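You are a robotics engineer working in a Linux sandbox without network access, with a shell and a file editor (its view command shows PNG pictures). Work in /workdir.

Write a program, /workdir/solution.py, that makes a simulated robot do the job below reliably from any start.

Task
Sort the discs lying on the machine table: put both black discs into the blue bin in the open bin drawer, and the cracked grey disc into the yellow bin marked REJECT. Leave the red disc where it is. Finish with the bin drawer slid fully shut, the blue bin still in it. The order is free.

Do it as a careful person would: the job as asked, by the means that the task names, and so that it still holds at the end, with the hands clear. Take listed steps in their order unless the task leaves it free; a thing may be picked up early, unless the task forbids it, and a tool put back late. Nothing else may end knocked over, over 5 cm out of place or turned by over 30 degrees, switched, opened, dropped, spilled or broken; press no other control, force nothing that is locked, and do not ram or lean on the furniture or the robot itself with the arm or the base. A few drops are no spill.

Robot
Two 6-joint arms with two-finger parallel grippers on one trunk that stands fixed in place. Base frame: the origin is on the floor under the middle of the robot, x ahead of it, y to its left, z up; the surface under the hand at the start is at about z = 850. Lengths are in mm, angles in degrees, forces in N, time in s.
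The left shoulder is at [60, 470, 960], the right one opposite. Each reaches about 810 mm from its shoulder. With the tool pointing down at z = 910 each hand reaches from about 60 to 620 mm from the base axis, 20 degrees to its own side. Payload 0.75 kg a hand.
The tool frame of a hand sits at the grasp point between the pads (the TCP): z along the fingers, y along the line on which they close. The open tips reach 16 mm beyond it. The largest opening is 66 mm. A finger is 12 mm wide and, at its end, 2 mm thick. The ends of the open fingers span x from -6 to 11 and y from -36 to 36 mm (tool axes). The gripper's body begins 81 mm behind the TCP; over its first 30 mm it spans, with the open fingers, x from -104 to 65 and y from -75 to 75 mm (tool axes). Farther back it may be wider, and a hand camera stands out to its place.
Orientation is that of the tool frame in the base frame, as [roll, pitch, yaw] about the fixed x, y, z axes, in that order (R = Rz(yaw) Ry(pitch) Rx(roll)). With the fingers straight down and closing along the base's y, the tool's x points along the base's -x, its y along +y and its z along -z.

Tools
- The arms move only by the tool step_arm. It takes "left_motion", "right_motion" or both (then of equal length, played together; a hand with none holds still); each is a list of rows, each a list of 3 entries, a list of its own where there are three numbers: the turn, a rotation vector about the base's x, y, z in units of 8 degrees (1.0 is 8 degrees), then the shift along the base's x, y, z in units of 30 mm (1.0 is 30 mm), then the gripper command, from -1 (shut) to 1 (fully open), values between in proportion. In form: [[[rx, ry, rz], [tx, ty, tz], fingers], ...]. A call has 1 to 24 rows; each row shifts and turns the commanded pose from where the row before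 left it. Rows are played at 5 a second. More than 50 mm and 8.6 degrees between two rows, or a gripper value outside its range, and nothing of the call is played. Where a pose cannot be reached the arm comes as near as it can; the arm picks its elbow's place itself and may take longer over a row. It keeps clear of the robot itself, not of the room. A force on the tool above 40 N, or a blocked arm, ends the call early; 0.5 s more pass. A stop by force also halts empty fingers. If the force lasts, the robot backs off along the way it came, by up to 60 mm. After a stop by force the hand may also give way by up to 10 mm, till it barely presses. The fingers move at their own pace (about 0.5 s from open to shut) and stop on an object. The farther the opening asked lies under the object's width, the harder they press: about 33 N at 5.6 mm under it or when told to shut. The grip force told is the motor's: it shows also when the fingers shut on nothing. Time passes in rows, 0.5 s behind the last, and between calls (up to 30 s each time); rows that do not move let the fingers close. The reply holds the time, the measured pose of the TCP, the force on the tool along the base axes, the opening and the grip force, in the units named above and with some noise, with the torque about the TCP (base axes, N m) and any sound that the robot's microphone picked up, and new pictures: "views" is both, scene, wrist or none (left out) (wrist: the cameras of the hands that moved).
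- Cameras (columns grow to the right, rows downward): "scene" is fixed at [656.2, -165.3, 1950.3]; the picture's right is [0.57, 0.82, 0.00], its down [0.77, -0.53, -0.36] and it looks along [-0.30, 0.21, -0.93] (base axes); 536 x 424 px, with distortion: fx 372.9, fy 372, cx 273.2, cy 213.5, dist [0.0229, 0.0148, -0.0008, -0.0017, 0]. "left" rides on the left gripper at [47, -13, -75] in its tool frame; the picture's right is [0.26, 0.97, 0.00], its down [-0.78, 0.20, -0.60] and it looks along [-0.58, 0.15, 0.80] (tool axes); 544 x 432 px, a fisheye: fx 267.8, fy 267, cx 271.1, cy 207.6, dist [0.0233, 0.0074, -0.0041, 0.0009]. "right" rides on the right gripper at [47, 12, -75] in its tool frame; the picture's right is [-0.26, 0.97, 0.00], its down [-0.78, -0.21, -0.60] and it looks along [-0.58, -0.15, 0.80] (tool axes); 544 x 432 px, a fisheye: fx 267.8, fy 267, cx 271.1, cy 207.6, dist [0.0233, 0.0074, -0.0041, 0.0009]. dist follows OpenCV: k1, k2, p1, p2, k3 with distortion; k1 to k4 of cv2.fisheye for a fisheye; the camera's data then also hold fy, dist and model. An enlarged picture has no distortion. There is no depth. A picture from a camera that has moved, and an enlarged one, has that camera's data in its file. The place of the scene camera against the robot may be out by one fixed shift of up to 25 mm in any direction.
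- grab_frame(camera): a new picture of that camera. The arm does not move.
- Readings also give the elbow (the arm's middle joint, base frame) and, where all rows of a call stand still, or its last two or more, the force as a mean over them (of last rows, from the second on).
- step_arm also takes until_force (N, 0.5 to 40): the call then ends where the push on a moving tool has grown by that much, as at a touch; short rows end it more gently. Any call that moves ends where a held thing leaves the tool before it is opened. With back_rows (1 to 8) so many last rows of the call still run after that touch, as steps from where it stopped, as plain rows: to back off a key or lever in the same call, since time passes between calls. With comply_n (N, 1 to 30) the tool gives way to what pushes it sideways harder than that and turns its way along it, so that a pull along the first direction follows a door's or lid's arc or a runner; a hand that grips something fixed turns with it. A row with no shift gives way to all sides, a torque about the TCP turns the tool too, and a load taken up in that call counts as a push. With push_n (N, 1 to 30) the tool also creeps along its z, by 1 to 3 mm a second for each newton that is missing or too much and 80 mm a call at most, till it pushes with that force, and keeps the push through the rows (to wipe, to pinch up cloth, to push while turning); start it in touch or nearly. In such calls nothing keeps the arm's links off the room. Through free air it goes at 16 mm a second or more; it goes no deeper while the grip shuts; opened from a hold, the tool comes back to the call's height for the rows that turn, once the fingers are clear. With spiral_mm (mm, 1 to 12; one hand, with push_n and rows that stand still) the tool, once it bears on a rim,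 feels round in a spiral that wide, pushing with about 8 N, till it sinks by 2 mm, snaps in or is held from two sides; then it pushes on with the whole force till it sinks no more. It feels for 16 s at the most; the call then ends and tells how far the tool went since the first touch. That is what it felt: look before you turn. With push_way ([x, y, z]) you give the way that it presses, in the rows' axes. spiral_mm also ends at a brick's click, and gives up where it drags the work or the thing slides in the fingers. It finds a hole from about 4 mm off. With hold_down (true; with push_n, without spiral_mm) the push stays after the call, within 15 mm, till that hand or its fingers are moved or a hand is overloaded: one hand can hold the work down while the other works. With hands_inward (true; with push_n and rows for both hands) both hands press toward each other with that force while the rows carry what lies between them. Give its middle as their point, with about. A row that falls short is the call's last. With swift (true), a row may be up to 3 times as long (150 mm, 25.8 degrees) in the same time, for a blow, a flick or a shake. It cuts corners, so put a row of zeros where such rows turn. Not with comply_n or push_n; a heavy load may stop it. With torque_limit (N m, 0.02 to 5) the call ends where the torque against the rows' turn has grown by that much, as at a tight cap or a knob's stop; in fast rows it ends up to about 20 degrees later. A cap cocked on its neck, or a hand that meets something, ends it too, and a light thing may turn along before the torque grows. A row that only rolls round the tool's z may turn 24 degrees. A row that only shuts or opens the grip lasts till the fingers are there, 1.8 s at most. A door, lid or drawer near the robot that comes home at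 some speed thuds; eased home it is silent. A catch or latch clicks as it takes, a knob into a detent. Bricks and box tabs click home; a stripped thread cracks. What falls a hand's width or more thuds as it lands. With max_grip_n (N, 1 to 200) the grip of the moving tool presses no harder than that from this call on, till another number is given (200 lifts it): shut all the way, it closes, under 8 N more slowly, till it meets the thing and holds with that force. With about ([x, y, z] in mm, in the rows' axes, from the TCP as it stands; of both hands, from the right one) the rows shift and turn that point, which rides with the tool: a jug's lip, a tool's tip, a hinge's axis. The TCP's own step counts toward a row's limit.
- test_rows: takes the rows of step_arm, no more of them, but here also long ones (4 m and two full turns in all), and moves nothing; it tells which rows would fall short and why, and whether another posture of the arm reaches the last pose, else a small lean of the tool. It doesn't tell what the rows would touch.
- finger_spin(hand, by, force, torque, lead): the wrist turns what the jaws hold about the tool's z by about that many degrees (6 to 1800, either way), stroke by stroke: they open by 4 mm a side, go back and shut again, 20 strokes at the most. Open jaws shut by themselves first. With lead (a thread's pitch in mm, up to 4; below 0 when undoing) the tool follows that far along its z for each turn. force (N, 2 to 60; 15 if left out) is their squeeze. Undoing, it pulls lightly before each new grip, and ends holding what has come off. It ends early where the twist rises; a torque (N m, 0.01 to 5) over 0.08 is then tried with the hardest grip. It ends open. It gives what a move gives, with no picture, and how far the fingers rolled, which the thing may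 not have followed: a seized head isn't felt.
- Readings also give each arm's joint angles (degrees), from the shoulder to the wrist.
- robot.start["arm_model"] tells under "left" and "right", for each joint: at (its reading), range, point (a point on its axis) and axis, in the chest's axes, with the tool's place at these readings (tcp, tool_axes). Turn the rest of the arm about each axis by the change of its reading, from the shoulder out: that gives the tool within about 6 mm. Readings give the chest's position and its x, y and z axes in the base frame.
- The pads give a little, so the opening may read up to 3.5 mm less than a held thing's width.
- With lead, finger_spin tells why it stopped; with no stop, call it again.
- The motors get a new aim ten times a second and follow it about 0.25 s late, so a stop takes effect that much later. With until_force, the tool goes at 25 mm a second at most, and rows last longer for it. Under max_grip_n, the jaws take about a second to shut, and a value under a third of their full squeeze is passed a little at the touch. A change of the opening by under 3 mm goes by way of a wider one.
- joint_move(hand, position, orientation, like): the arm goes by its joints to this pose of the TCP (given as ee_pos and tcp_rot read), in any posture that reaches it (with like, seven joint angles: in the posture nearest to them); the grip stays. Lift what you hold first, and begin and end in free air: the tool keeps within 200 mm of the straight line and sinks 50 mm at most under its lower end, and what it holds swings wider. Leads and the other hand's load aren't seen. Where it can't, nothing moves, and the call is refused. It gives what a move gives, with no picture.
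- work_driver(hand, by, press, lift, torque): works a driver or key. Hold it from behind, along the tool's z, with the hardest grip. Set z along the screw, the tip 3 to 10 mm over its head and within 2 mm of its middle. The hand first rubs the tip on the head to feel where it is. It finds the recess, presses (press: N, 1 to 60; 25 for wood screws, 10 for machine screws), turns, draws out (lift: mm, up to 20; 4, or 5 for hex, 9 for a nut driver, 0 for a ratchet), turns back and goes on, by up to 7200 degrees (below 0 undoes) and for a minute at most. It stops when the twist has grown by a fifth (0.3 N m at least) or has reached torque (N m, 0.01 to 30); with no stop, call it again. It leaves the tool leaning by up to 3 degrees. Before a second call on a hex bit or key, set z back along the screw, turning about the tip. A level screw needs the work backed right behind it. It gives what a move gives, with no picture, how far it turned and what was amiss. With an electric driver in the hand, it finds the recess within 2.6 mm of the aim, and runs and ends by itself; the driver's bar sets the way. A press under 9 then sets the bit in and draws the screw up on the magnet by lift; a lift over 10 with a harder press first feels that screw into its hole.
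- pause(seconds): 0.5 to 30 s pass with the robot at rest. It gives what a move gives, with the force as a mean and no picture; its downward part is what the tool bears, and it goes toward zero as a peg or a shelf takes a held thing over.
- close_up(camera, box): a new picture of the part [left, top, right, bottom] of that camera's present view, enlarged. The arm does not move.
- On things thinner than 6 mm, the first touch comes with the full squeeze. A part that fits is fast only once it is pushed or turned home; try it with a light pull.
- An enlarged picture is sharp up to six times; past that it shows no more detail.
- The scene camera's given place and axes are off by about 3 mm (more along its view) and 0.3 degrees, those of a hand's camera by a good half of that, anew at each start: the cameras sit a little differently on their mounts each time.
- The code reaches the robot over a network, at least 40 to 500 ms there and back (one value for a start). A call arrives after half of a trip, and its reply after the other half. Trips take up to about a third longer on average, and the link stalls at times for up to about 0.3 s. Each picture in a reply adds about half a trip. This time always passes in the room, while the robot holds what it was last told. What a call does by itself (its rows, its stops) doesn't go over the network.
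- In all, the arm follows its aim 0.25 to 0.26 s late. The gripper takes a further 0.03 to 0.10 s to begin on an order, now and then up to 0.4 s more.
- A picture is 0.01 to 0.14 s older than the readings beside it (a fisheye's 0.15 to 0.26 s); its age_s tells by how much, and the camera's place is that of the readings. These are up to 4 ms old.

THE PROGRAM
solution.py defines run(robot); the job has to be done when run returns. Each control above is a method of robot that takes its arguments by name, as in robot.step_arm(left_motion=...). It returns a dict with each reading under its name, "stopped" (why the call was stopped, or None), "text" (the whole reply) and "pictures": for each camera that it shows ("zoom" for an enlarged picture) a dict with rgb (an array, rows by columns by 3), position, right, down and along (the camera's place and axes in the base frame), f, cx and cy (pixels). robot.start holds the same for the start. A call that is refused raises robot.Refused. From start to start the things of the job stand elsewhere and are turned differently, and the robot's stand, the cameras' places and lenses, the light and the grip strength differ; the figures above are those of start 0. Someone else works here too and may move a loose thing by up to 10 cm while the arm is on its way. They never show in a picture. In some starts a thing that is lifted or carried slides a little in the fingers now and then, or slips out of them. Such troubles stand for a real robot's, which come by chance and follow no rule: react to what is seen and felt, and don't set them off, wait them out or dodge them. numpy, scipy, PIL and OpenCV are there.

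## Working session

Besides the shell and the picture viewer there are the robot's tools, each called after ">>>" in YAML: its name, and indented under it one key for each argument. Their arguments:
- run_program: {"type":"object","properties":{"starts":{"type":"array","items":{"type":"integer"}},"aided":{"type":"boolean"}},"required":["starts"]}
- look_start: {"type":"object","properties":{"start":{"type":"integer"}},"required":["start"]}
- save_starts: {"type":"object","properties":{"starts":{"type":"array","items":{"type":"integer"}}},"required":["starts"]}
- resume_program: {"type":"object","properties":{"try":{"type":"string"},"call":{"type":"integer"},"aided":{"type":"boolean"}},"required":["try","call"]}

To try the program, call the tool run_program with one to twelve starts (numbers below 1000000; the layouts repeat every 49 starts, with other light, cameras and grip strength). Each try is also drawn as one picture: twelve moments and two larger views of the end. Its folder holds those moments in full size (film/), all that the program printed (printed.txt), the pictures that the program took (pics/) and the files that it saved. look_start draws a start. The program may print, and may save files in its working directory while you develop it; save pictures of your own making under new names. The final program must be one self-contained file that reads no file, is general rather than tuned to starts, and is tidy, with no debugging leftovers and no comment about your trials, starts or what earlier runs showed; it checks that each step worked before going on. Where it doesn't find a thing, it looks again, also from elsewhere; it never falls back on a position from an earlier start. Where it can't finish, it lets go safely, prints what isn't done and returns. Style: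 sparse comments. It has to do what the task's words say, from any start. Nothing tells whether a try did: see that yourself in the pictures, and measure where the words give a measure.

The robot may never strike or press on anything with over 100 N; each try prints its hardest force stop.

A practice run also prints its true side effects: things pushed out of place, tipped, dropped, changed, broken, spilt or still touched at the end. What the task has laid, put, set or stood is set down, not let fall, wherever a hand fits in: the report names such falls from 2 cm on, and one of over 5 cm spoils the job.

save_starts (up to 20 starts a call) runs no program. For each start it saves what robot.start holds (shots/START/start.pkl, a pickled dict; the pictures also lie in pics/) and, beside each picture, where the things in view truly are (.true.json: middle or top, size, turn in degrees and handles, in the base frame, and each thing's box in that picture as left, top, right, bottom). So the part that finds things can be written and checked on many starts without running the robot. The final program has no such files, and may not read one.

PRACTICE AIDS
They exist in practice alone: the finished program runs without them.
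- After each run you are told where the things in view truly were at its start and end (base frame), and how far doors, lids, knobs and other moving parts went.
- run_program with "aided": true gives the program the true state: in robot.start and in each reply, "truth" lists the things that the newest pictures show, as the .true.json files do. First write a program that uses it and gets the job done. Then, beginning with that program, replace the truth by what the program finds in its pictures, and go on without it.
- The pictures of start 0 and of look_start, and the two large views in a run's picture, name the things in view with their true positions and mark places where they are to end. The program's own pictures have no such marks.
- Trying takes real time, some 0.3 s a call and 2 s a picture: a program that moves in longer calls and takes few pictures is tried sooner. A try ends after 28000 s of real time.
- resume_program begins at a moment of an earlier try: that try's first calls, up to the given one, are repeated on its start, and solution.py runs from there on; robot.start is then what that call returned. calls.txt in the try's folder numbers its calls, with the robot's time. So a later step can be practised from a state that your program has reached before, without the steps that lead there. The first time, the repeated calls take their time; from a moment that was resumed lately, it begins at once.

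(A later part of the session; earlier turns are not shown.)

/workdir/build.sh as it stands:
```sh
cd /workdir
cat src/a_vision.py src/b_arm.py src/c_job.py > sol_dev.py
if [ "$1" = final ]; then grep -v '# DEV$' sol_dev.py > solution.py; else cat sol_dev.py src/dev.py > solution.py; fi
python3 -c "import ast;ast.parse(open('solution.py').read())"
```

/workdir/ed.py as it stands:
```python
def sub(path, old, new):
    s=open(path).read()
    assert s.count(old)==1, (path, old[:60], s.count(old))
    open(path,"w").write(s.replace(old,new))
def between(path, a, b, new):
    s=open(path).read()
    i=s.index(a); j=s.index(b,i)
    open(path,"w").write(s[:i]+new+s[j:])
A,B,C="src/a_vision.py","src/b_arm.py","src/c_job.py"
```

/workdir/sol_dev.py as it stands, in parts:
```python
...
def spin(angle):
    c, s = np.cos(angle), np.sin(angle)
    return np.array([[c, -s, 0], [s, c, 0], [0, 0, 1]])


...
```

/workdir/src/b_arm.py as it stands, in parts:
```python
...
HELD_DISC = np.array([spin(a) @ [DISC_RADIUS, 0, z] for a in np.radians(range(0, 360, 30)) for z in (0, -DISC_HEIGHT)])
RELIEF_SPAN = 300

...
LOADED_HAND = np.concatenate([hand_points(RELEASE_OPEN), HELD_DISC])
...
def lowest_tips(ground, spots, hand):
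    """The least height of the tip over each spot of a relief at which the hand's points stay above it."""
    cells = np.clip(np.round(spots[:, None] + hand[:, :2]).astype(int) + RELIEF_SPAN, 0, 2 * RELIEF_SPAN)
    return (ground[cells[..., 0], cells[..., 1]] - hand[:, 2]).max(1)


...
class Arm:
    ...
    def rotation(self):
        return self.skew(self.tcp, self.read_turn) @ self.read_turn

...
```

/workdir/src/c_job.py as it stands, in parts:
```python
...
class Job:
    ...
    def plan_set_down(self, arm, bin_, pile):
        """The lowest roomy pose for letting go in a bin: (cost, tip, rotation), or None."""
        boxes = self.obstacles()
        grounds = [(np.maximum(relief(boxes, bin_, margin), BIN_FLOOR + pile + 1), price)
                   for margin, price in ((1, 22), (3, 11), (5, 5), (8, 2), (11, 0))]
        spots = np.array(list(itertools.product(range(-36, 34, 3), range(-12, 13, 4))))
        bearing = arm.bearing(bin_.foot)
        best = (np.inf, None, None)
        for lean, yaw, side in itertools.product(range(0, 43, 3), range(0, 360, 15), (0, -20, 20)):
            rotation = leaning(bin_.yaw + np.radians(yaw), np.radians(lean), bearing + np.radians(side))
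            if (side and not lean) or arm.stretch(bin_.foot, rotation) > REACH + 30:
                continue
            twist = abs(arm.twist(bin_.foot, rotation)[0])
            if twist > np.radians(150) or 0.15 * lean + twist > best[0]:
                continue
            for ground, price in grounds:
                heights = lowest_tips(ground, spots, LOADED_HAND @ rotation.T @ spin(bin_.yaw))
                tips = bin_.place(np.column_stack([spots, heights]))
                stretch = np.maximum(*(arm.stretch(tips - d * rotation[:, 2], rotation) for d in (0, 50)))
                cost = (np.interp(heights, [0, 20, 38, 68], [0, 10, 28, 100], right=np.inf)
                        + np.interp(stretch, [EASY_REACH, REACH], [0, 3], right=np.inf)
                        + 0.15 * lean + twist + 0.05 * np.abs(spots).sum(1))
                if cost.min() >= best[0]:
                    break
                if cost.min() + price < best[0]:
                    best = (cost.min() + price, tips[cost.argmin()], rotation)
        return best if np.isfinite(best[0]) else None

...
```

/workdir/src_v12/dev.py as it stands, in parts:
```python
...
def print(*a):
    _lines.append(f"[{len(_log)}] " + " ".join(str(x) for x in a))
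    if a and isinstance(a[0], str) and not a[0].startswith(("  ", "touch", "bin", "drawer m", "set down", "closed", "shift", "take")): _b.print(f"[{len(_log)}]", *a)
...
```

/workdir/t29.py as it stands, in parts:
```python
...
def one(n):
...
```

```bash
cd /workdir; cat src/a_vision.py
```

```text
"""Sort the discs on the machine table into their bins, then shut the bin drawer.

The scene camera gives the layout. The hand cameras give the true lean of each hand, from the
straight edges of the room, and guide every grasp and every set-down. Lengths are in mm.
"""
import itertools
from dataclasses import dataclass, replace

import cv2
import numpy as np
from scipy.optimize import least_squares
from scipy.spatial.transform import Rotation

TABLE = 850.0
DRAWER_FLOOR = 862.0
HANDLE_Z = 886.0
HANDLE_TO_FRONT = 35.0
DISC_RADIUS, DISC_RECESS, DISC_HEIGHT = 20.0, 15.0, 5.0
BIN_FLOOR = 3.0
BIN_FOR = {"black": "blue", "grey": "yellow"}
BIN_HSV = {"blue": ((108, 135, 45), (132, 255, 255)), "yellow": ((12, 100, 45), (36, 255, 255))}
BIN_FOOT = {"blue": DRAWER_FLOOR, "yellow": TABLE}
# Bin axes: x runs from the low front lip to the back wall.
BIN_CORNERS = np.array([[x, s * y, z] for s in (1, -1) for x, y, z in (
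    (66.5, 52.5, 78), (-51, 52.5, 78), (66.5, 52.5, 70), (-66.5, 46, 46), (-66.5, 46, 22),
    (-42, 49, 0), (57, 49, 0))], float)
BIN_RIM = BIN_CORNERS[[0, 1, 3, 10, 8, 7]]

TIP = 16.0
UPPER_ARM, FOREARM, WRIST_TO_TCP = 306.0, 300.0, 200.0
EASY_REACH, REACH, FULL_REACH = 586.0, 596.0, 602.0
FULL_OPEN, RELEASE_OPEN = 66.0, 45.0
UP = np.array([0.0, 0.0, 1.0])
DOWN = np.diag([-1.0, 1.0, -1.0])


class Setback(Exception):
    """A step did not work; look again and retry."""


class Slip(Setback):
    """The held disc has left the fingers."""


def unit(v):
    return v / np.linalg.norm(v, axis=-1, keepdims=True)


def turn(vector):
    return Rotation.from_rotvec(vector).as_matrix()


def turn_vector(matrix):
    return Rotation.from_matrix(matrix).as_rotvec()


def spin(angle):
    c, s = np.cos(angle), np.sin(angle)
    return np.array([[c, -s, 0], [s, c, 0], [0, 0, 1]])


def wrap(angle):
    return (angle + np.pi) % (2 * np.pi) - np.pi


def apart(a, b):
    return np.hypot(a[0] - b[0], a[1] - b[1])


# ---------------------------------------------------------------- cameras

class View:
    """One picture with its camera model."""

    def __init__(self, picture):
        self.rgb = np.ascontiguousarray(picture["rgb"])
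        self.size = np.array(self.rgb.shape[1::-1])
        self.position = np.array(picture["position"], float)
        axes = np.array([picture["right"], picture["down"], picture["along"]], float).T
        self.axes = Rotation.from_matrix(axes).as_matrix()
        self.focal = np.array([picture["f"], picture.get("fy", picture["f"])])
        self.centre = np.array([picture["cx"], picture["cy"]])
        self.fisheye = picture.get("model") == "fisheye"
        self.dist = np.array(picture.get("dist", np.zeros(5)), float)
        self.hidden = np.zeros(self.rgb.shape[:2], bool)

    def _stretch(self, angle):
        return 1 + sum(k * angle ** (2 * i + 2) for i, k in enumerate(self.dist[:4]))

    def _distort(self, q):
        k1, k2, p1, p2, k3 = self.dist
        x, y = q[..., 0], q[..., 1]
        r = np.minimum(x * x + y * y, 2.0)
        g = 1 + r * (k1 + r * (k2 + r * k3))
        return np.stack([x * g + 2 * p1 * x * y + p2 * (r + 2 * x * x),
                         y * g + p1 * (r + 2 * y * y) + 2 * p2 * x * y], -1)

    def pixels(self, points):
        c = (np.asarray(points, float) - self.position) @ self.axes
        if not self.fisheye:
            return self._distort(c[..., :2] / c[..., 2:]) * self.focal + self.centre
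        r = np.linalg.norm(c[..., :2], axis=-1, keepdims=True) + 1e-9
        angle = np.minimum(np.arctan2(r, c[..., 2:]), 1.7)
        return c[..., :2] / r * angle * self._stretch(angle) * self.focal + self.centre

    def rays(self, pixels):
        seen = (np.asarray(pixels, float) - self.centre) / self.focal
        if self.fisheye:
            angle = r = np.linalg.norm(seen, axis=-1, keepdims=True) + 1e-9
            for _ in range(6):
                angle = r / self._stretch(angle)
            return np.concatenate([seen / r * np.sin(angle), np.cos(angle)], -1) @ self.axes.T
        q = seen
        for _ in range(6):
            q = q + seen - self._distort(q)
        return unit(np.concatenate([q, np.ones_like(q[..., :1])], -1)) @ self.axes.T

    def at_height(self, pixels, z):
        rays = self.rays(pixels)
        return self.position + rays * (z - self.position[2]) / np.minimum(rays[..., 2:], -1e-3)

    def along_sight(self, point, z):
        sight = point - self.position
        return self.position + sight * (z - self.position[2]) / sight[2]

    def sample(self, points):
        """Colours at a 2-D array of points, and which of them the picture shows."""
        uv = self.pixels(points).astype(np.float32)
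        colour = cv2.remap(self.rgb.astype(np.float32), uv, None, cv2.INTER_CUBIC,
                           borderMode=cv2.BORDER_REPLICATE)
        shown = cv2.remap((~self.hidden).astype(np.uint8), uv, None, cv2.INTER_NEAREST)
        return np.clip(colour, 0, 255), shown > 0

    def cover(self, points):
        """Mask of the outline of a convex body."""
        shares = np.linspace(0, 1, 7)[:, None, None, None]
        between = shares * points[:, None] + (1 - shares) * points[None]
        uv = np.round(self.pixels(between.reshape(-1, 3))).astype(np.int32)
        return cv2.fillConvexPoly(np.zeros(self.hidden.shape, np.uint8), cv2.convexHull(uv), 1) > 0


def grow(mask, pixels):
    return cv2.dilate(mask.astype(np.uint8), np.ones((2 * pixels + 1,) * 2, np.uint8)) > 0


def top_view(views, low, high, z, step):
    """The plane at height z from above, rows along x; earlier views take precedence."""
    x, y = np.meshgrid(np.arange(low[0], high[0], step), np.arange(low[1], high[1], step), indexing="ij")
    points = np.stack([x, y, np.full(x.shape, float(z))], -1)
    image, known = np.zeros(points.shape, np.float32), np.zeros(x.shape, bool)
    for view in reversed(views):
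        colour, shown = view.sample(points)
        image[shown] = colour[shown]
        known |= shown
    return image, known, points


def straight_edges(view):
    """Straight edges in a hand picture: normals of their planes of sight, and their lengths."""
    focal, middle = 300.0, np.array([450.0, 310.0])

    def sights(uv):
        return np.concatenate([uv - middle, np.full(uv.shape[:-1] + (1,), focal)], -1) @ view.axes.T

    grid = np.stack(np.meshgrid(np.arange(900.0), np.arange(700.0)), -1)
    colour, shown = view.sample(view.position + sights(grid))
    shown = ~grow(~shown, 5)
    grey = (255 * (colour.mean(-1) / 255) ** 0.7).astype(np.uint8)
    found = cv2.createLineSegmentDetector().detect(grey)[0]
    if found is None:
        return np.zeros((0, 3)), np.zeros(0)
    ends = found.reshape(-1, 2, 2).astype(float)
    shares = np.linspace(0, 1, 9)[:, None]
    along = np.round(ends[:, :1] * shares + ends[:, 1:] * (1 - shares)).astype(int)
    ends = unit(sights(ends[shown[along[..., 1].clip(0, 699), along[..., 0].clip(0, 899)].mean(1) > 0.7]))
    normals = np.cross(ends[:, 0], ends[:, 1])
    lengths = np.linalg.norm(normals, axis=1)
    return unit(normals[lengths > 0.04]), lengths[lengths > 0.04]


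# ---------------------------------------------------------------- discs

@dataclass
class Disc:
    kind: str
    top: np.ndarray
    score: float
    shade: float = 0.0

    @property
    def foot(self):
        return self.top - DISC_HEIGHT * UP


def judge_disc(image, known, row, column, step):
    """A disc's kind (None if unclear) and its shade: its brightness against the ground around it."""
    rows, columns = np.ogrid[:image.shape[0], :image.shape[1]]
    r = np.hypot(rows - row, columns - column) * step
    inside, rim, around = (image[known & (r >= a) & (r < b)] for a, b in ((0, 13), (16, 18.5), (24, 30)))
    if len(inside) < 0.5 * (r < 13).sum() or min(len(rim), len(around)) < 10:
        return None, 0.0
    colour = np.median(inside, 0)
    shade = colour.max() / max(1, np.percentile(around.max(-1), 70))
    if colour[0] > 1.7 * colour[1:].max() and colour[0] > 70:
        return "red", shade
    if np.ptp(colour) > 0.3 * colour.max() + 6:
        return None, shade
    if shade < 0.44:
        return "black", shade
    return ("grey" if np.percentile(rim.mean(-1), 25) > 0.65 * colour.mean() and shade < 1.5 else None), shade


def find_discs(views, low, high, z, step=1.0):
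    """Discs with their tops near height z, found as rings of edges, best first; the kind is None if unclear."""
    image, known, points = top_view(views, low, high, z, step)
    smooth = cv2.GaussianBlur(np.log(image + 25), (0, 0), 0.8 / step)
    gx, gy = np.gradient(smooth, step, axis=(0, 1))
    energy = (gx ** 2 + gy ** 2).mean(-1) + 0.012 ** 2
    usable = ~grow(~known, 2)
    cos2, sin2 = (usable * m.mean(-1) / energy for m in (gx ** 2 - gy ** 2, 2 * gx * gy))
    reach = int(26 / step)
    dx, dy = np.mgrid[-reach:reach + 1, -reach:reach + 1] * step
    angle = np.arctan2(dy, dx)

    def ring(radius):
        band = np.exp(-0.5 * ((np.hypot(dx, dy) - radius) / 0.8) ** 2)
        band /= band.sum()
        return cv2.filter2D(cos2, -1, band * np.cos(2 * angle)) + cv2.filter2D(sin2, -1, band * np.sin(2 * angle))

    score = np.zeros(known.shape)
    for scale in (0.94, 1.0, 1.06):
        outer, inner = ring(scale * DISC_RADIUS), ring(scale * DISC_RECESS)
        score = np.maximum(score, np.maximum(0.85 * outer + 0.15 * inner, 0.5 * (outer + inner)))
    peaks = np.argwhere((score > 0.42) & (score >= cv2.dilate(score, np.ones((reach, reach)))))
    discs = []
    for row, column in peaks:
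        kind, shade = judge_disc(image, known, row, column, step)
        discs.append(Disc(kind, points[row, column], score[row, column], shade))
    return sorted(discs, key=lambda d: -d.score)


def refine_disc(view, disc):
    """Fit the rims of a disc in a near picture; their size gives its height."""
    step, span = 0.25, 32
    image, known, _ = top_view([view], disc.top - span, disc.top + span, disc.top[2], step)
    shade = cv2.GaussianBlur(np.log(image.max(-1) + 25), (0, 0), 0.4 / step)
    gradient = np.stack(np.gradient(shade, step), -1) * ~grow(~known, 4)[..., None]
    sight = view.position - disc.top
    angles = np.radians(np.arange(0, 360, 5))
    out = np.stack([np.cos(angles), np.sin(angles)], -1)
    wall = np.maximum(0, out @ sight[:2] - DISC_RADIUS) * DISC_HEIGHT / (sight[2] + DISC_HEIGHT)
    # Each rim: directions, radius, and whether it brightens outwards (1), darkens (-1) or may do either (0).
    rims = [(out, DISC_RADIUS + wall, 1)]
    if disc.kind == "grey":
        near = wall > 0.6
        rims = [(out[near], DISC_RADIUS + wall[near], 1), (out[near], DISC_RADIUS, -1),
                (out[~near], DISC_RADIUS, 0), (out, DISC_RECESS, 1)]

    def contrast(trials, ways, radii, sense):
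        scales = 1 + trials[:, None, 2:] / DISC_RADIUS
        at = (trials[:, None, :2] + ways * np.reshape(radii, (-1, 1)) * scales + span) / step
        slope = (cv2.remap(gradient, at[..., ::-1].astype(np.float32), None, cv2.INTER_LINEAR) * ways).sum(-1)
        return np.tanh((slope * sense if sense else np.abs(slope)) / (0.12 if disc.kind == "grey" else 0.5))

    best = np.zeros(3)
    for spacing, reach in ((0.4, 11), (0.1, 4)):
        trials = best + spacing * np.array(list(itertools.product(*[range(-reach, reach + 1)] * 2, range(-7, 8))))
        scores = np.concatenate([contrast(trials, *rim) for rim in rims if len(rim[0])], 1).mean(1)
        scores *= 1 - (trials[:, 2] / DISC_RADIUS * sight[2] / 45) ** 2
        best = trials[scores.argmax()]
    top = view.position + (best * [1, 1, 0] - sight) / (1 + best[2] / DISC_RADIUS)
    return replace(disc, top=top, score=scores.max())


# ---------------------------------------------------------------- bins and drawer

@dataclass
class Bin:
    foot: np.ndarray
    yaw: float
    match: float = 0.0

    def place(self, points):
        return self.foot + np.asarray(points, float) @ spin(self.yaw).T

    def holds(self, point):
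        x, y, _ = (point - self.foot) @ spin(self.yaw)
        return abs(x) < 62 and abs(y) < 45


def bin_mask(rgb, colour):
    return cv2.inRange(cv2.cvtColor(cv2.GaussianBlur(rgb, (0, 0), 0.7), cv2.COLOR_RGB2HSV), *BIN_HSV[colour]) > 0


def tint(rgb, colour):
    red, green, blue = np.moveaxis(rgb.astype(np.float32), -1, 0)
    return blue - np.maximum(red, green) if colour == "blue" else np.minimum(red, green) - blue


def bin_blob(view, colour, low, high):
    """Mask of the biggest patch of the bin's colour that lies over the given area."""
    mask = cv2.morphologyEx((bin_mask(view.rgb, colour) & ~view.hidden).astype(np.uint8),
                            cv2.MORPH_OPEN, np.ones((3, 3), np.uint8))
    count, labels, stats, middles = cv2.connectedComponentsWithStats(mask)
    best, best_area = None, 3000.0
    for label in range(1, count):
        point = view.at_height(middles[label], BIN_FOOT[colour] + 45)
        area = stats[label, cv2.CC_STAT_AREA] * (np.linalg.norm(point - view.position) / view.focal[0]) ** 2
        if area > best_area and (point[:2] > low).all() and (point[:2] < high).all():
            best, best_area = labels == label, area
    return best


def fit_bin(view, colour, low, high):
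    """Pose of a bin from its outline, or None. Whatever the robot hides counts neither way."""
    blob = bin_blob(view, colour, low, high)
    if blob is None:
        return None
    # The bin's reflection in the table has the same hue, but is paler.
    strength = tint(cv2.GaussianBlur(view.rgb, (0, 0), 0.7), colour)
    blob &= strength >= 0.45 * np.median(strength[blob])
    contour = max(cv2.findContours(blob.astype(np.uint8), cv2.RETR_EXTERNAL, cv2.CHAIN_APPROX_NONE)[0], key=len)
    blob = cv2.fillPoly(np.zeros(blob.shape, np.uint8), [contour], 1) > 0
    unknown = (view.hidden | ((view.rgb.max(-1) < 75) & ~blob))
    unknown[[0, -1]] = unknown[:, [0, -1]] = True
    contour = contour[:, 0]
    edge = contour[~grow(view.hidden, 3)[contour[:, 1], contour[:, 0]]
                   & (contour > 1).all(1) & (contour < view.size - 2).all(1)]
    if len(edge) < 30:
        return None
    z = BIN_FOOT[colour]
    middle = view.at_height(np.argwhere(blob).mean(0)[::-1], z + 50)
    depth = np.linalg.norm(middle - view.position)
    ahead = (middle - view.position) / depth
    across = unit(np.cross(ahead, view.axes[:, 0]))
    frame = np.stack([across, np.cross(ahead, across), ahead], 1)

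    def flat(sights):
        c = sights @ frame
        return depth * c[:, :2] / np.maximum(c[:, 2:], 1e-3)

    outline = flat(view.rays(edge[::max(1, len(edge) // 150)]))

    def pose(p, match=0.0):
        return Bin(np.array([p[0], p[1], z]), wrap(p[2]), match)

    def misfit(p, scale):
        corners = flat(pose(p).place(BIN_CORNERS) - view.position)
        hull = corners[cv2.convexHull(corners.astype(np.float32), returnPoints=False)[:, 0]]
        normals = unit(np.roll(hull, -1, 0) - hull) @ [[0, -1], [1, 0]]
        outside = (outline @ normals.T - (hull * normals).sum(1)).max(1)
        return np.sign(outside) * scale * np.sqrt(np.log1p((outside / scale) ** 2))

    pixel = depth / view.focal[0]
    sliver = cv2.getStructuringElement(cv2.MORPH_ELLIPSE, (int(2.5 / pixel) + 1,) * 2)
    fits = []
    for yaw in np.radians(np.arange(0, 360, 45)):
        p = np.array([middle[0], middle[1], yaw])
        for scale in (6.0, 1.2):
            fit = least_squares(misfit, p, args=(scale,), method="lm", x_scale=[1, 1, 0.02], ftol=1e-3, max_nfev=80)
            p = fit.x
        model = view.cover(pose(p).place(BIN_CORNERS))
        overlap = (model & blob & ~unknown).sum() / max(1, ((model | blob) & ~unknown).sum())
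        # The two ends differ only in their corners, so slivers along the edges must not count.
        wrong = cv2.morphologyEx(((model ^ blob) & ~unknown).astype(np.uint8), cv2.MORPH_OPEN, sliver)
        fits.append((300 * np.exp(-fit.fun ** 2).mean() - pixel ** 2 * np.count_nonzero(wrong), pose(p, overlap)))
    return max(fits, key=lambda f: f[0])[1]


def trace_bin(view, colour, guess):
    """Refine a bin's pose in a near picture by the sharp step in colour at its rim, which reflections lack."""
    inside = view.cover(guess.place(BIN_RIM)) & ~view.hidden & bin_mask(view.rgb, colour)
    if inside.sum() < 1000:
        return Bin(guess.foot, guess.yaw)
    strength = tint(view.rgb, colour)
    strength = np.clip(strength / np.median(strength[inside]), 0, 1.3)
    rim = np.concatenate([np.linspace(a, b, int(np.linalg.norm(b - a) / 3) + 1, endpoint=False)
                          for a, b in zip(BIN_RIM, np.roll(BIN_RIM, -1, 0))])
    uv = view.pixels(guess.place(rim))
    normals = unit(np.roll(uv, -1, 0) - uv) @ [[0, -1], [1, 0]]
    normals *= np.sign(((uv - uv.mean(0)) * normals).sum())

    def steps(feet, yaw, width):
        smooth = cv2.GaussianBlur(strength, (0, 0), 0.6 * width)
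        at = view.pixels(feet[:, None] + rim @ spin(yaw).T).astype(np.float32)
        inner, outer = (cv2.remap(smooth, (at + d * normals).astype(np.float32), None, cv2.INTER_LINEAR)
                        for d in (-width, width))
        shown = cv2.remap((~view.hidden).astype(np.uint8), at, None, cv2.INTER_NEAREST) > 0
        return np.maximum(inner - outer, 0) * shown, shown

    foot, yaw = guess.foot, guess.yaw
    for spacing, reach, width in ((2.5, 9, 3.0), (0.75, 4, 1.5)):
        feet = foot + spacing * np.array(list(itertools.product(*[range(-reach, reach + 1)] * 2, range(-4, 5))))
        yaws = yaw + spacing * np.radians(0.7) * np.arange(-3, 4)
        scores = np.array([np.tanh(steps(feet, angle, width)[0] / 0.25).mean(1) for angle in yaws])
        scores *= 1 - (((feet - [*guess.foot[:2], BIN_FOOT[colour]]) / [90, 90, 60]) ** 2).sum(1)
        best_yaw, best_foot = np.unravel_index(scores.argmax(), scores.shape)
        foot, yaw = feet[best_foot], yaws[best_yaw]
    step, shown = (a[0] for a in steps(foot[None], yaw, 3.0))
    found = normals[step > 0.25]
    pinned = np.linalg.eigvalsh(found.T @ found)[0] > 6
    return Bin(foot, yaw, len(found) / shown.sum() if pinned else 0.0)


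def floor_covered(view, colour, bin_):
    """Area of the bin's floor, in square mm, on which something of another colour is seen."""
    x, y = np.mgrid[-42:54, -38:39]
    rgb, shown = view.sample(bin_.place(np.stack([x, y, np.full(x.shape, BIN_FLOOR + DISC_HEIGHT)], -1)))
    strength = tint(rgb, colour)[shown]
    return (strength < 0.35 * np.percentile(strength, 85)).sum() if shown.any() else 0


def find_handle(views, low, high):
    """Middle of the drawer's handle, a dark U lying open towards the drawer, or None."""
    image, known, points = top_view(views, low, high, HANDLE_Z, 1.0)
    shade = np.log(cv2.GaussianBlur(image.max(-1), (0, 0), 1) + 25)
    shade[~known] = np.median(shade[known]) if known.any() else 0

    def darker(distance, axis):
        sides = np.minimum(np.roll(shade, distance, axis), np.roll(shade, -distance, axis))
        return np.clip(sides - shade, 0, 0.35) / 0.35

    bar = cv2.blur(darker(9, 0), (100, 3))
    legs = np.roll(cv2.blur(darker(9, 1), (3, 14)), -19, 0)
    score = 0.6 * bar + 0.2 * (np.roll(legs, 60, 1) + np.roll(legs, -60, 1))
    score = cv2.GaussianBlur(score, (0, 0), 1.5)
    row, column = np.unravel_index(score.argmax(), score.shape)
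    return points[row, column] if score[row, column] > 0.45 else None
```

```bash
cd /workdir; cat > t30.py <<'E'
import t29,cProfile,pstats,sys
pr=cProfile.Profile(); pr.enable()
print("\n".join(t29.one(int(sys.argv[1]))))
pr.disable(); pstats.Stats(pr).sort_stats("cumtime").print_stats(18)
E
timeout 300 python3 t30.py 0 | cut -c1-170
```

```text
 0 grey  r pts 10 top 56 exposed 43 room 8.5 gate [-130.    3.   34.] tilt 7 t 0.7
 0 black l pts 16 top 73 exposed 48 room 8.5 gate [-218.    2.   22.] tilt 0 t 0.3
 0 black l pts 19 top 73 exposed 48 room 8.5 gate [-218.    2.   22.] tilt 14 t 0.4
         1621181 function calls (1621156 primitive calls) in 63.460 seconds

   Ordered by: cumulative time
   List reduced from 285 to 18 due to restriction <18>

   ncalls  tottime  percall  cumtime  percall filename:lineno(function)
        1    0.020    0.020   63.461   63.461 /workdir/t29.py:7(one)
       11    1.602    0.146   57.080    5.189 /workdir/sol_dev.py:1047(plan_set_down)
     7471   40.635    0.005   48.123    0.006 /workdir/sol_dev.py:512(lowest_tips)
        3    0.005    0.002   40.289   13.430 /workdir/sol_dev.py:1247(choose)
       73    0.132    0.002    4.925    0.067 /workdir/sol_dev.py:489(clearance)
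     3130    2.324    0.001    4.634    0.001 /workdir/sol_dev.py:466(distance)
   100962    3.443    0.000    3.443    0.000 {method 'reduce' of 'numpy.ufunc' objects}
     9070    3.223    0.000    3.223    0.000 {method 'round' of 'numpy.ndarray' objects}
     7809    0.188    0.000    3.147    0.000 /workdir/sol_dev.py:574(twist)
       12    0.062    0.005    2.784    0.232 /workdir/sol_dev.py:958(plan_grasp)
     7809    0.747    0.000    2.659    0.000 /workdir/sol_dev.py:53(turn_vector)
       72    0.047    0.001    2.331    0.032 /workdir/sol_dev.py:980(<genexpr>)
    18425    0.056    0.000    2.006    0.000 {method 'max' of 'numpy.ndarray' objects}
     7579    0.031    0.000    1.928    0.000 {method 'clip' of 'numpy.ndarray' objects}
```

```bash
cd /workdir && python3 - <<'E'
from ed import *
sub(B,"RELIEF_SPAN = 300","RELIEF_SPAN = 560")
sub(B,'''    cells = np.clip(np.round(spots[:, None] + hand[:, :2]).astype(int) + RELIEF_SPAN, 0, 2 * RELIEF_SPAN)
    return (ground[cells[..., 0], cells[..., 1]] - hand[:, 2]).max(1)
''','''    starts, offsets = (np.round(p[:, :2]).astype(int) @ [len(ground), 1] for p in (spots + RELIEF_SPAN, hand))
    return (ground.take(starts[:, None] + offsets) - hand[:, 2].astype(np.float32)).max(1)
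''')
sub(C,'''            for ground, price in grounds:
                heights = lowest_tips(ground, spots, LOADED_HAND @ rotation.T @ spin(bin_.yaw))
''','''            hand = LOADED_HAND @ rotation.T @ spin(bin_.yaw)
            for ground, price in grounds:
                heights = lowest_tips(ground, spots, hand)
''')
E
bash build.sh; timeout 300 python3 t30.py 0 | cut -c1-170 | head -20
```

```text
 0 grey  r pts 10 top 56 exposed 44 room 8.5 gate [-128.  -19.   34.] tilt 7 t 0.8
 0 black l pts 16 top 73 exposed 49 room 8.5 gate [-216.  -36.   22.] tilt 0 t 0.2
 0 black l pts 19 top 73 exposed 49 room 8.5 gate [-216.  -36.   22.] tilt 14 t 0.4
         1653720 function calls (1653695 primitive calls) in 19.351 seconds

   Ordered by: cumulative time
   List reduced from 282 to 18 due to restriction <18>

   ncalls  tottime  percall  cumtime  percall filename:lineno(function)
        1    0.040    0.040   19.353   19.353 /workdir/t29.py:7(one)
       11    0.983    0.089   12.752    1.159 /workdir/sol_dev.py:1047(plan_set_down)
        3    0.005    0.002   10.741    3.580 /workdir/sol_dev.py:1248(choose)
       87    0.091    0.001    5.339    0.061 /workdir/sol_dev.py:489(clearance)
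     3684    2.403    0.001    5.072    0.001 /workdir/sol_dev.py:466(distance)
     7471    1.411    0.000    4.185    0.001 /workdir/sol_dev.py:512(lowest_tips)
   102521    3.527    0.000    3.527    0.000 {method 'reduce' of 'numpy.ufunc' objects}
       12    0.066    0.006    2.728    0.227 /workdir/sol_dev.py:958(plan_grasp)
     7811    0.183    0.000    2.675    0.000 /workdir/sol_dev.py:574(twist)
       72    0.053    0.001    2.250    0.031 /workdir/sol_dev.py:980(<genexpr>)
     7811    0.576    0.000    2.195    0.000 /workdir/sol_dev.py:53(turn_vector)
```

```bash
cd /workdir; sed -i 's/for o in P.map(one,range(35)): print("\\n".join(o))/for o in P.imap(one,range(35)): print("\\n".join(o),flush=True)/' t29.py; timeout 570 python3 t29.py > t29.out 2>&1; cat t29.out
```

```text
 0 grey  r pts 10 top 56 exposed 44 room 8.5 gate [-128.  -19.   34.] tilt 7 t 0.7
 0 black l pts 16 top 73 exposed 49 room 8.5 gate [-216.  -36.   22.] tilt 0 t 0.2
 0 black l pts 19 top 73 exposed 49 room 8.5 gate [-216.  -36.   22.] tilt 14 t 0.4
 1 black l pts 20 top 77 exposed 53 room 8.5 gate [-212.    9.   22.] tilt 0 t 0.3
 1 black l pts 21 top 77 exposed 53 room 8.5 gate [-212.    9.   22.] tilt 0 t 0.2
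 1 grey  l pts 16 top 64 exposed 54 room 8.5 gate [-121.   -1.   34.] tilt 0 t 0.2
 2 grey  r pts 10 top 56 exposed 41 room 8.0 gate [-128.   14.   34.] tilt 0 t 0.3
 2 black l pts 20 top 75 exposed 50 room 8.5 gate [-217.    7.   22.] tilt 0 t 0.2
 2 black l pts 18 top 75 exposed 50 room 8.5 gate [-217.    7.   22.] tilt 14 t 0.3
 3 grey  r pts 9 top 56 exposed 44 room 8.2 gate [-128.    3.   34.] tilt 0 t 0.5
 3 black l pts 16 top 73 exposed 49 room 8.5 gate [-216.  -36.   22.] tilt 0 t 0.2
 3 black l pts 16 top 73 exposed 49 room 8.5 gate [-216.  -36.   22.] tilt 0 t 0.2
 4 grey  r pts 13 top 59 exposed 43 room 8.2 gate [-131.    4.   34.] tilt 14 t 0.3
 4 black l pts 16 top 73 exposed 49 room 8.5 gate [-216.  -36.   22.] tilt 0 t 0.2
 4 black l pts 16 top 73 exposed 49 room 8.5 gate [-216.  -36.   22.] tilt 0 t 0.3
 5 grey  r pts 10 top 54 exposed 43 room 8.5 gate [-131.   19.   34.] tilt 0 t 0.3
 5 black l pts 16 top 75 exposed 50 room 8.5 gate [-217.    7.   22.] tilt 0 t 0.2
 5 black l pts 20 top 75 exposed 50 room 8.5 gate [-217.    7.   22.] tilt 0 t 0.2
 6 grey  r pts 12 top 86 exposed 73 room 8.5 gate [ -3. 144.  34.] tilt 0 t 0.3
 6 black l pts 17 top 73 exposed 49 room 8.5 gate [-216.  -36.   22.] tilt 14 t 0.4
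 6 black l pts 20 top 77 exposed 50 room 7.7 gate [-216.  -36.   22.] tilt 30 t 0.4
 7 grey  r pts 10 top 56 exposed 42 room 8.0 gate [-128.    4.   34.] tilt 0 t 0.4
 7 black l pts 16 top 73 exposed 49 room 8.5 gate [-218.    2.   22.] tilt 0 t 0.2
 7 black l pts 19 top 73 exposed 49 room 8.5 gate [-216.  -36.   22.] tilt 14 t 0.3
 8 grey  r pts 10 top 54 exposed 40 room 8.5 gate [-131.    4.   34.] tilt 0 t 0.4
 8 black l pts 19 top 74 exposed 49 room 8.1 gate [-218.    2.   22.] tilt 20 t 0.4
 8 black l pts 20 top 77 exposed 50 room 7.8 gate [-218.    2.   22.] tilt 30 t 0.4
 9 grey  r pts 14 top 88 exposed 66 room 10.7 gate [-140.  -46.   34.] tilt 3 t 0.9
 9 black l pts 16 top 73 exposed 49 room 8.5 gate [-218.    2.   22.] tilt 0 t 0.2
 9 black l pts 16 top 73 exposed 49 room 8.5 gate [-216.  -36.   22.] tilt 7 t 0.4
10 grey  r pts 12 top 86 exposed 73 room 8.5 gate [ -3. 144.  34.] tilt 0 t 0.4
10 black l pts 16 top 73 exposed 49 room 8.5 gate [-216.  -36.   22.] tilt 0 t 0.4
10 black l pts 16 top 73 exposed 49 room 8.5 gate [-218.    2.   22.] tilt 0 t 0.3
11 grey  r pts 10 top 54 exposed 42 room 8.5 gate [-131.   -4.   34.] tilt 0 t 0.2
11 black l pts 16 top 73 exposed 49 room 8.5 gate [-216.  -36.   22.] tilt 0 t 0.3
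11 black relay
12 grey  r pts 10 top 54 exposed 42 room 8.5 gate [-131.    4.   34.] tilt 0 t 0.4
12 black l pts 20 top 77 exposed 53 room 8.5 gate [-212.    9.   22.] tilt 0 t 0.3
12 black relay
13 grey  r pts 10 top 57 exposed 43 room 8.5 gate [-128.   -3.   34.] tilt 0 t 0.4
13 black l pts 16 top 73 exposed 49 room 8.5 gate [-218.    2.   22.] tilt 0 t 0.3
13 black l pts 19 top 73 exposed 49 room 8.6 gate [-218.    2.   22.] tilt 10 t 0.4
14 black l pts 16 top 73 exposed 49 room 8.5 gate [-218.    2.   22.] tilt 0 t 0.3
14 black l pts 16 top 73 exposed 49 room 8.5 gate [-218.    2.   22.] tilt 0 t 0.3
14 grey  r pts 14 top 86 exposed 70 room 10.7 gate [-143.   54.   34.] tilt 30 t 1.3
15 grey  r pts 11 top 86 exposed 65 room 9.9 gate [-129.   26.   34.] tilt 0 t 0.6
15 black l pts 18 top 80 exposed 58 room 8.5 gate [-210.    6.   22.] tilt 0 t 0.4
15 black l pts 19 top 80 exposed 58 room 8.5 gate [-210.    6.   22.] tilt 0 t 0.3
16 grey  r pts 10 top 54 exposed 42 room 8.5 gate [-131.   -4.   34.] tilt 0 t 0.3
16 black l pts 19 top 74 exposed 49 room 8.1 gate [-216.  -36.   22.] tilt 20 t 0.4
16 black l pts 20 top 77 exposed 50 room 7.7 gate [-216.  -36.   22.] tilt 30 t 0.4
17 grey  r pts 10 top 54 exposed 40 room 8.5 gate [-131.   -4.   34.] tilt 0 t 0.3
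17 black l pts 16 top 73 exposed 49 room 8.5 gate [-218.    2.   22.] tilt 0 t 0.3
17 black l pts 16 top 73 exposed 49 room 8.5 gate [-218.    2.   22.] tilt 0 t 0.4
18 grey  r pts 10 top 57 exposed 43 room 8.4 gate [-128.   -3.   34.] tilt 0 t 0.3
18 black l pts 18 top 73 exposed 49 room 8.5 gate [-218.    2.   22.] tilt 7 t 0.3
18 black relay
19 grey  r pts 11 top 57 exposed 41 room 7.8 gate [-129.   18.   34.] tilt 7 t 0.3
19 black l pts 16 top 73 exposed 49 room 8.5 gate [-218.    2.   22.] tilt 0 t 0.2
19 black l pts 16 top 73 exposed 49 room 8.5 gate [-218.    2.   22.] tilt 7 t 0.4
20 grey  r pts 10 top 54 exposed 43 room 8.5 gate [-131.  -19.   34.] tilt 0 t 0.3
20 black l pts 16 top 73 exposed 49 room 8.5 gate [-216.  -36.   22.] tilt 0 t 0.2
20 black l pts 16 top 73 exposed 49 room 8.5 gate [-216.  -36.   22.] tilt 0 t 0.2
21 grey  r pts 13 top 88 exposed 76 room 8.4 gate [ -2. 141.  34.] tilt 0 t 1.0
21 black l pts 16 top 73 exposed 49 room 8.5 gate [-216.  -36.   22.] tilt 0 t 0.3
21 black l pts 20 top 77 exposed 50 room 7.7 gate [-216.  -36.   22.] tilt 30 t 0.4
22 grey  r pts 10 top 56 exposed 43 room 8.4 gate [-128.    3.   34.] tilt 0 t 0.3
22 black l pts 20 top 81 exposed 61 room 8.6 gate [-207.   11.   22.] tilt 0 t 0.2
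22 black relay
23 black l pts 16 top 73 exposed 49 room 8.5 gate [-218.    2.   22.] tilt 0 t 0.2
23 black l pts 16 top 73 exposed 49 room 8.5 gate [-216.  -36.   22.] tilt 0 t 0.3
23 grey  r pts 14 top 64 exposed 42 room 7.9 gate [-129.   18.   34.] tilt 30 t 0.2
24 grey  r pts 11 top 86 exposed 65 room 9.9 gate [-129.  -26.   34.] tilt 0 t 0.2
24 black l pts 16 top 73 exposed 49 room 8.5 gate [-216.  -36.   22.] tilt 0 t 0.2
24 black l pts 16 top 73 exposed 49 room 8.5 gate [-218.    2.   22.] tilt 0 t 0.2
25 grey  r pts 10 top 54 exposed 40 room 8.5 gate [-129.   18.   34.] tilt 0 t 0.3
25 black l pts 20 top 75 exposed 50 room 8.5 gate [-217.    7.   22.] tilt 0 t 0.3
25 black l pts 23 top 79 exposed 52 room 8.5 gate [-217.  -32.   22.] tilt 40 t 0.4
26 grey  r pts 10 top 56 exposed 41 room 8.0 gate [-128.   18.   34.] tilt 0 t 0.3
26 black l pts 16 top 73 exposed 49 room 8.5 gate [-218.    2.   22.] tilt 0 t 0.2
26 black l pts 16 top 73 exposed 49 room 8.5 gate [-216.  -36.   22.] tilt 0 t 0.2
27 grey  r pts 9 top 56 exposed 41 room 8.3 gate [-128.   18.   34.] tilt 3 t 0.2
27 black l pts 16 top 73 exposed 49 room 8.5 gate [-218.    2.   22.] tilt 0 t 0.2
27 black l pts 19 top 74 exposed 49 room 8.1 gate [-218.    2.   22.] tilt 20 t 0.4
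28 grey  r pts 10 top 54 exposed 42 room 8.5 gate [-133.   -4.   34.] tilt 0 t 0.3
28 black l pts 16 top 73 exposed 49 room 8.5 gate [-216.  -36.   22.] tilt 0 t 0.2
28 black l pts 19 top 73 exposed 49 room 8.5 gate [-216.  -36.   22.] tilt 3 t 0.2
29 grey  r pts 10 top 54 exposed 42 room 8.5 gate [-131.    4.   34.] tilt 0 t 0.4
29 black l pts 16 top 73 exposed 49 room 8.5 gate [-216.  -36.   22.] tilt 0 t 0.2
29 black l pts 16 top 73 exposed 49 room 8.5 gate [-216.  -36.   22.] tilt 0 t 0.2
30 grey  r pts 12 top 88 exposed 74 room 8.0 gate [ 21. 142.  34.] tilt 3 t 0.4
30 black l pts 20 top 80 exposed 58 room 8.5 gate [-210.    6.   22.] tilt 0 t 0.2
30 black l pts 18 top 80 exposed 58 room 8.5 gate [-210.    6.   22.] tilt 14 t 0.3
31 black l pts 16 top 73 exposed 49 room 8.5 gate [-216.  -36.   22.] tilt 0 t 0.3
31 black l pts 16 top 73 exposed 49 room 8.5 gate [-216.  -36.   22.] tilt 0 t 0.3
31 grey  r pts 16 top 61 exposed 44 room 8.5 gate [-131.  -19.   34.] tilt 20 t 0.2
32 grey  r pts 13 top 65 exposed 42 room 8.7 gate [-129.  -26.   34.] tilt 20 t 0.3
32 black l pts 20 top 80 exposed 58 room 8.5 gate [-210.    6.   22.] tilt 0 t 0.3
32 black l pts 20 top 80 exposed 58 room 8.5 gate [-210.    6.   22.] tilt 0 t 0.2
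33 grey  r pts 10 top 54 exposed 40 room 8.5 gate [-131.   -4.   34.] tilt 0 t 0.3
33 black l pts 20 top 98 exposed 86 room 6.5 gate [  73. -169.   22.] tilt 0 t 0.6
33 black l pts 20 top 98 exposed 86 room 6.5 gate [  73. -169.   22.] tilt 0 t 0.5
34 grey  r pts 12 top 86 exposed 73 room 8.5 gate [ -3. 144.  34.] tilt 0 t 1.2
34 black l pts 16 top 73 exposed 49 room 8.5 gate [-218.    2.   22.] tilt 0 t 0.2
34 black l pts 19 top 73 exposed 49 room 8.5 gate [-218.    2.   22.] tilt 14 t 0.3
```

>>> run_program:
  starts: [0,6,33,36,15,46]

```text
start 0: the program ran to its end; ended at 439 s after 289 calls; force stops 1, the hardest at 40 N; side effects: none; picture: runs/023_start0/film.png
truly, at the start (base frame, mm): black disc middle [495.0, 53.0, 852.0], turned 77.0 degrees; blue bin middle [663.0, 337.0, 902.0], turned -90.0 degrees; black disc middle [328.0, 158.0, 852.0], turned -112.0 degrees; grey disc middle [319.0, 54.0, 852.0], turned -84.0 degrees; parts bin middle [353.0, -143.0, 889.0], turned -5.0 degrees; bin drawer middle [649.0, 200.0, 884.0], slid to 170.0 (shut 0.0, open 170.0); red disc middle [362.0, 450.0, 852.0], turned -90.0 degrees
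truly, at the end (base frame, mm): black disc middle [831.0, 347.0, 872.0], turned -13.0 degrees; blue bin middle [828.0, 337.0, 902.0], turned -90.0 degrees; black disc middle [838.0, 341.0, 867.0], turned -172.0 degrees; grey disc middle [349.0, -146.0, 855.0], turned -117.0 degrees; parts bin middle [351.0, -146.0, 889.0], turned -5.0 degrees; bin drawer middle [819.0, 200.0, 884.0], slid to -0.0 (shut 0.0, open 170.0); red disc middle [362.0, 450.0, 852.0], turned -90.0 degrees
truly, parts that move: bin drawer slides from 0 (shut) to 170 (open) mm: 170 at the start, 0 to 170 on the way, -0 at the end; top machine drawer slides from 0 (shut) to 360 (open) mm: 0 at the start, 0 to 0 on the way, 0 at the end; suction pen button slides from 0 (shut) to 3 (open) mm: -0 at the start, -0 to -0 on the way, -0 at the end; second cupboard door turns from 0 (shut) to 110 (open) degrees: 0 at the start, 0 to 0 on the way, 0 at the end; upper locking lever turns from 0 (shut) to 42 (open) degrees: -0 at the start, -0 to -0 on the way, -0 at the end; lower locking lever turns from 0 (shut) to 36 (open) degrees: 0 at the start, 0 to 0 on the way, 0 at the end
[279] STOP stopped in row 1 (left hand): the force on the tool passed its limit at 40 N (the readings are from after the stop); the commanded pose is now the mea
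[289] Done: the discs are sorted and the drawer is shut.

start 6: the program ran to its end; ended at 503 s after 325 calls; force stops 2, the hardest at 40 N; side effects: none; picture: runs/023_start6/film.png
truly, at the start (base frame, mm): black disc middle [449.0, -53.0, 852.0], turned -12.0 degrees; blue bin middle [663.0, 337.0, 902.0], turned -90.0 degrees; black disc middle [466.0, 15.0, 852.0], turned -158.0 degrees; grey disc middle [359.0, -406.0, 852.0], turned 108.0 degrees; parts bin middle [494.0, -430.0, 889.0], turned 89.0 degrees; bin drawer middle [649.0, 200.0, 884.0], slid to 170.0 (shut 0.0, open 170.0); red disc middle [362.0, 217.0, 852.0], turned -90.0 degrees
truly, at the end (base frame, mm): black disc middle [833.0, 341.0, 872.0], turned -66.0 degrees; blue bin middle [828.0, 338.0, 902.0], turned -90.0 degrees; black disc middle [837.0, 345.0, 867.0], turned 159.0 degrees; grey disc middle [496.0, -434.0, 855.0], turned -162.0 degrees; parts bin middle [494.0, -430.0, 889.0], turned 89.0 degrees; bin drawer middle [819.0, 200.0, 884.0], slid to -0.0 (shut 0.0, open 170.0)
truly, parts that move: bin drawer slides from 0 (shut) to 170 (open) mm: 170 at the start, 0 to 170 on the way, -0 at the end; top machine drawer slides from 0 (shut) to 360 (open) mm: 0 at the start, 0 to 0 on the way, 0 at the end; suction pen button slides from 0 (shut) to 3 (open) mm: -0 at the start, -0 to -0 on the way, -0 at the end; parts scale tare button slides from 0 (shut) to 2 (open) mm: -0 at the start, -0 to -0 on the way, -0 at the end; lower machine drawer slides from 0 (shut) to 360 (open) mm: 0 at the start, 0 to 0 on the way, 0 at the end; upper locking lever turns from 0 (shut) to 42 (open) degrees: -0 at the start, -0 to -0 on the way, -0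 at the end; lower locking lever turns from 0 (shut) to 36 (open) degrees: 0 at the start, 0 to 0 on the way, 0 at the end
[76] STOP stopped in row 1 (right hand): the force on the tool passed its limit at 40 N (the readings are from after the stop); the commanded pose is now the me
[315] STOP stopped in row 1 (left hand): the force on the tool passed its limit at 40 N (the readings are from after the stop); the commanded pose is now the mea
[325] Done: the discs are sorted and the drawer is shut.

start 33: the program ran to its end; ended at 510 s after 377 calls; force stops 0; side effects: none; picture: runs/023_start33/film.png
truly, at the start (base frame, mm): black disc middle [506.0, 117.0, 852.0], turned 13.0 degrees; blue bin middle [704.0, 378.0, 902.0], turned 88.0 degrees; black disc middle [399.0, 248.0, 852.0], turned 148.0 degrees; grey disc middle [341.0, -43.0, 852.0], turned 31.0 degrees; parts bin middle [481.0, -246.0, 889.0], turned -175.0 degrees; bin drawer middle [699.0, 250.0, 884.0], slid to 170.0 (shut 0.0, open 170.0); red disc middle [412.0, 365.0, 852.0], turned -90.0 degrees
truly, at the end (base frame, mm): black disc middle [729.0, 608.0, 852.0], turned 161.0 degrees; blue bin middle [873.0, 381.0, 902.0], turned 90.0 degrees; black disc middle [888.0, 379.0, 867.0], turned 72.0 degrees; grey disc middle [476.0, -244.0, 855.0], turned 11.0 degrees; parts bin middle [481.0, -246.0, 889.0], turned -175.0 degrees; bin drawer middle [869.0, 250.0, 884.0], slid to -0.0 (shut 0.0, open 170.0)
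truly, parts that move: bin drawer slides from 0 (shut) to 170 (open) mm: 170 at the start, 0 to 170 on the way, -0 at the end; top machine drawer slides from 0 (shut) to 360 (open) mm: 0 at the start, 0 to 0 on the way, 0 at the end; suction pen button slides from 0 (shut) to 3 (open) mm: -0 at the start, -0 to -0 on the way, -0 at the end; second cupboard door turns from 0 (shut) to 110 (open) degrees: 0 at the start, 0 to 0 on the way, 0 at the end; lower machine drawer slides from 0 (shut) to 360 (open) mm: 0 at the start, 0 to 0 on the way, 0 at the end; upper locking lever turns from 0 (shut) to 42 (open) degrees: -0 at the start, -0 to -0 on the way, -0 at the end; lower locking lever turns from 0 (shut) to 36 (open) degrees: 0 at the start, 0 to 0 on the way, 0 at the end
[252] STOP stopped in row 11 (left hand): the held thing left the tool; the commanded pose is now the measured one
[253] Looking again: the disc slipped out of the fingers
[377] Not done: 1 black disc(s) not seen in the blue bin

start 36: the program ran to its end; ended at 426 s after 292 calls; force stops 0; side effects: none; picture: runs/023_start36/film.png
truly, at the start (base frame, mm): black disc middle [280.0, -68.0, 852.0], turned 59.0 degrees; blue bin middle [664.0, 337.0, 902.0], turned -90.0 degrees; black disc middle [459.0, 193.0, 852.0], turned 4.0 degrees; grey disc middle [423.0, -171.0, 852.0], turned 94.0 degrees; parts bin middle [474.0, -396.0, 889.0], turned 175.0 degrees; bin drawer middle [649.0, 200.0, 884.0], slid to 170.0 (shut 0.0, open 170.0); red disc middle [362.0, 326.0, 852.0], turned -90.0 degrees
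truly, at the end (base frame, mm): black disc middle [829.0, 344.0, 872.0], turned -5.0 degrees; blue bin middle [834.0, 337.0, 902.0], turned -90.0 degrees; black disc middle [838.0, 336.0, 867.0], turned -86.0 degrees; grey disc middle [472.0, -390.0, 855.0], turned 73.0 degrees; parts bin middle [474.0, -396.0, 889.0], turned 175.0 degrees; bin drawer middle [819.0, 200.0, 884.0], slid to -0.0 (shut 0.0, open 170.0)
truly, parts that move: bin drawer slides from 0 (shut) to 170 (open) mm: 170 at the start, 0 to 170 on the way, -0 at the end; top machine drawer slides from 0 (shut) to 360 (open) mm: 0 at the start, 0 to 0 on the way, 0 at the end; suction pen button slides from 0 (shut) to 3 (open) mm: -0 at the start, -0 to -0 on the way, -0 at the end; upper locking lever turns from 0 (shut) to 42 (open) degrees: -0 at the start, -0 to -0 on the way, -0 at the end; lower locking lever turns from 0 (shut) to 36 (open) degrees: 0 at the start, 0 to 0 on the way, 0 at the end; second cupboard door turns from 0 (shut) to 110 (open) degrees: 0 at the start, 0 to 0 on the way, 0 at the end
[292] Done: the discs are sorted and the drawer is shut.

start 15: the program ran to its end; ended at 557 s after 390 calls; force stops 1, the hardest at 40 N; side effects: none; picture: runs/023_start15/film.png
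truly, at the start (base frame, mm): black disc middle [436.0, 154.0, 852.0], turned 98.0 degrees; blue bin middle [714.0, 337.0, 902.0], turned -90.0 degrees; black disc middle [447.0, 218.0, 852.0], turned 152.0 degrees; grey disc middle [303.0, 38.0, 852.0], turned -163.0 degrees; parts bin middle [415.0, -195.0, 889.0], turned 92.0 degrees; bin drawer middle [699.0, 200.0, 884.0], slid to 170.0 (shut 0.0, open 170.0); red disc middle [338.0, 400.0, 852.0], turned -90.0 degrees
truly, at the end (base frame, mm): black disc middle [895.0, 340.0, 867.0], turned 69.0 degrees; blue bin middle [879.0, 338.0, 902.0], turned -89.0 degrees; black disc middle [895.0, 342.0, 872.0], turned 78.0 degrees; grey disc middle [420.0, -240.0, 855.0], turned -128.0 degrees; parts bin middle [419.0, -235.0, 889.0], turned 63.0 degrees; bin drawer middle [869.0, 200.0, 884.0], slid to -0.0 (shut 0.0, open 170.0); red disc middle [338.0, 400.0, 852.0], turned -90.0 degrees
truly, parts that move: bin drawer slides from 0 (shut) to 170 (open) mm: 170 at the start, 0 to 170 on the way, -0 at the end; top machine drawer slides from 0 (shut) to 360 (open) mm: 0 at the start, 0 to 0 on the way, 0 at the end; suction pen button slides from 0 (shut) to 3 (open) mm: -0 at the start, -0 to -0 on the way, -0 at the end; second cupboard door turns from 0 (shut) to 110 (open) degrees: 0 at the start, 0 to 0 on the way, 0 at the end; lower machine drawer slides from 0 (shut) to 360 (open) mm: 0 at the start, 0 to 0 on the way, 0 at the end; upper locking lever turns from 0 (shut) to 42 (open) degrees: -0 at the start, -0 to -0 on the way, -0 at the end; lower locking lever turns from 0 (shut) to 36 (open) degrees: 0 at the start, 0 to 0 on the way, 0 at the end
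[86] Looking again: the yellow bin has been moved
[380] STOP stopped in row 1 (left hand): the force on the tool passed its limit at 40 N (the readings are from after the stop); the commanded pose is now the mea
[390] Done: the discs are sorted and the drawer is shut.

start 46: the program ran to its end; ended at 395 s after 282 calls; force stops 2, the hardest at 43 N; side effects: none; picture: runs/023_start46/film.png
truly, at the start (base frame, mm): black disc middle [445.0, 59.0, 852.0], turned -72.0 degrees; blue bin middle [663.0, 337.0, 902.0], turned -90.0 degrees; black disc middle [311.0, 441.0, 852.0], turned -49.0 degrees; grey disc middle [353.0, 43.0, 852.0], turned 142.0 degrees; parts bin middle [451.0, -194.0, 889.0], turned -84.0 degrees; bin drawer middle [649.0, 200.0, 884.0], slid to 170.0 (shut 0.0, open 170.0); red disc middle [362.0, 502.0, 852.0], turned -90.0 degrees
truly, at the end (base frame, mm): black disc middle [828.0, 341.0, 872.0], turned -131.0 degrees; blue bin middle [828.0, 337.0, 902.0], turned -90.0 degrees; black disc middle [838.0, 340.0, 867.0], turned -140.0 degrees; grey disc middle [451.0, -202.0, 855.0], turned -152.0 degrees; parts bin middle [452.0, -193.0, 889.0], turned -84.0 degrees; bin drawer middle [819.0, 200.0, 884.0], slid to -0.0 (shut 0.0, open 170.0); red disc middle [362.0, 502.0, 852.0], turned -90.0 degrees
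truly, parts that move: bin drawer slides from 0 (shut) to 170 (open) mm: 170 at the start, 0 to 170 on the way, -0 at the end; top machine drawer slides from 0 (shut) to 360 (open) mm: 0 at the start, 0 to 0 on the way, 0 at the end; suction pen button slides from 0 (shut) to 3 (open) mm: -0 at the start, -0 to -0 on the way, -0 at the end; second cupboard door turns from 0 (shut) to 110 (open) degrees: 0 at the start, 0 to 0 on the way, 0 at the end; upper locking lever turns from 0 (shut) to 42 (open) degrees: -0 at the start, -0 to -0 on the way, -0 at the end; lower locking lever turns from 0 (shut) to 36 (open) degrees: 0 at the start, 0 to 0 on the way, 0 at the end; first cupboard door turns from 0 (shut) to 110 (open) degrees: 0 at the start, 0 to 0 on the way, 0 at the end
[143] STOP stopped in row 1 (left hand): the force on the tool passed its limit at 43 N (the readings are from after the stop); the commanded pose is now the mea
[272] STOP stopped in row 1 (left hand): the force on the tool passed its limit at 40 N (the readings are from after the stop); the commanded pose is now the mea
[282] Done: the discs are sorted and the drawer is shut.
```

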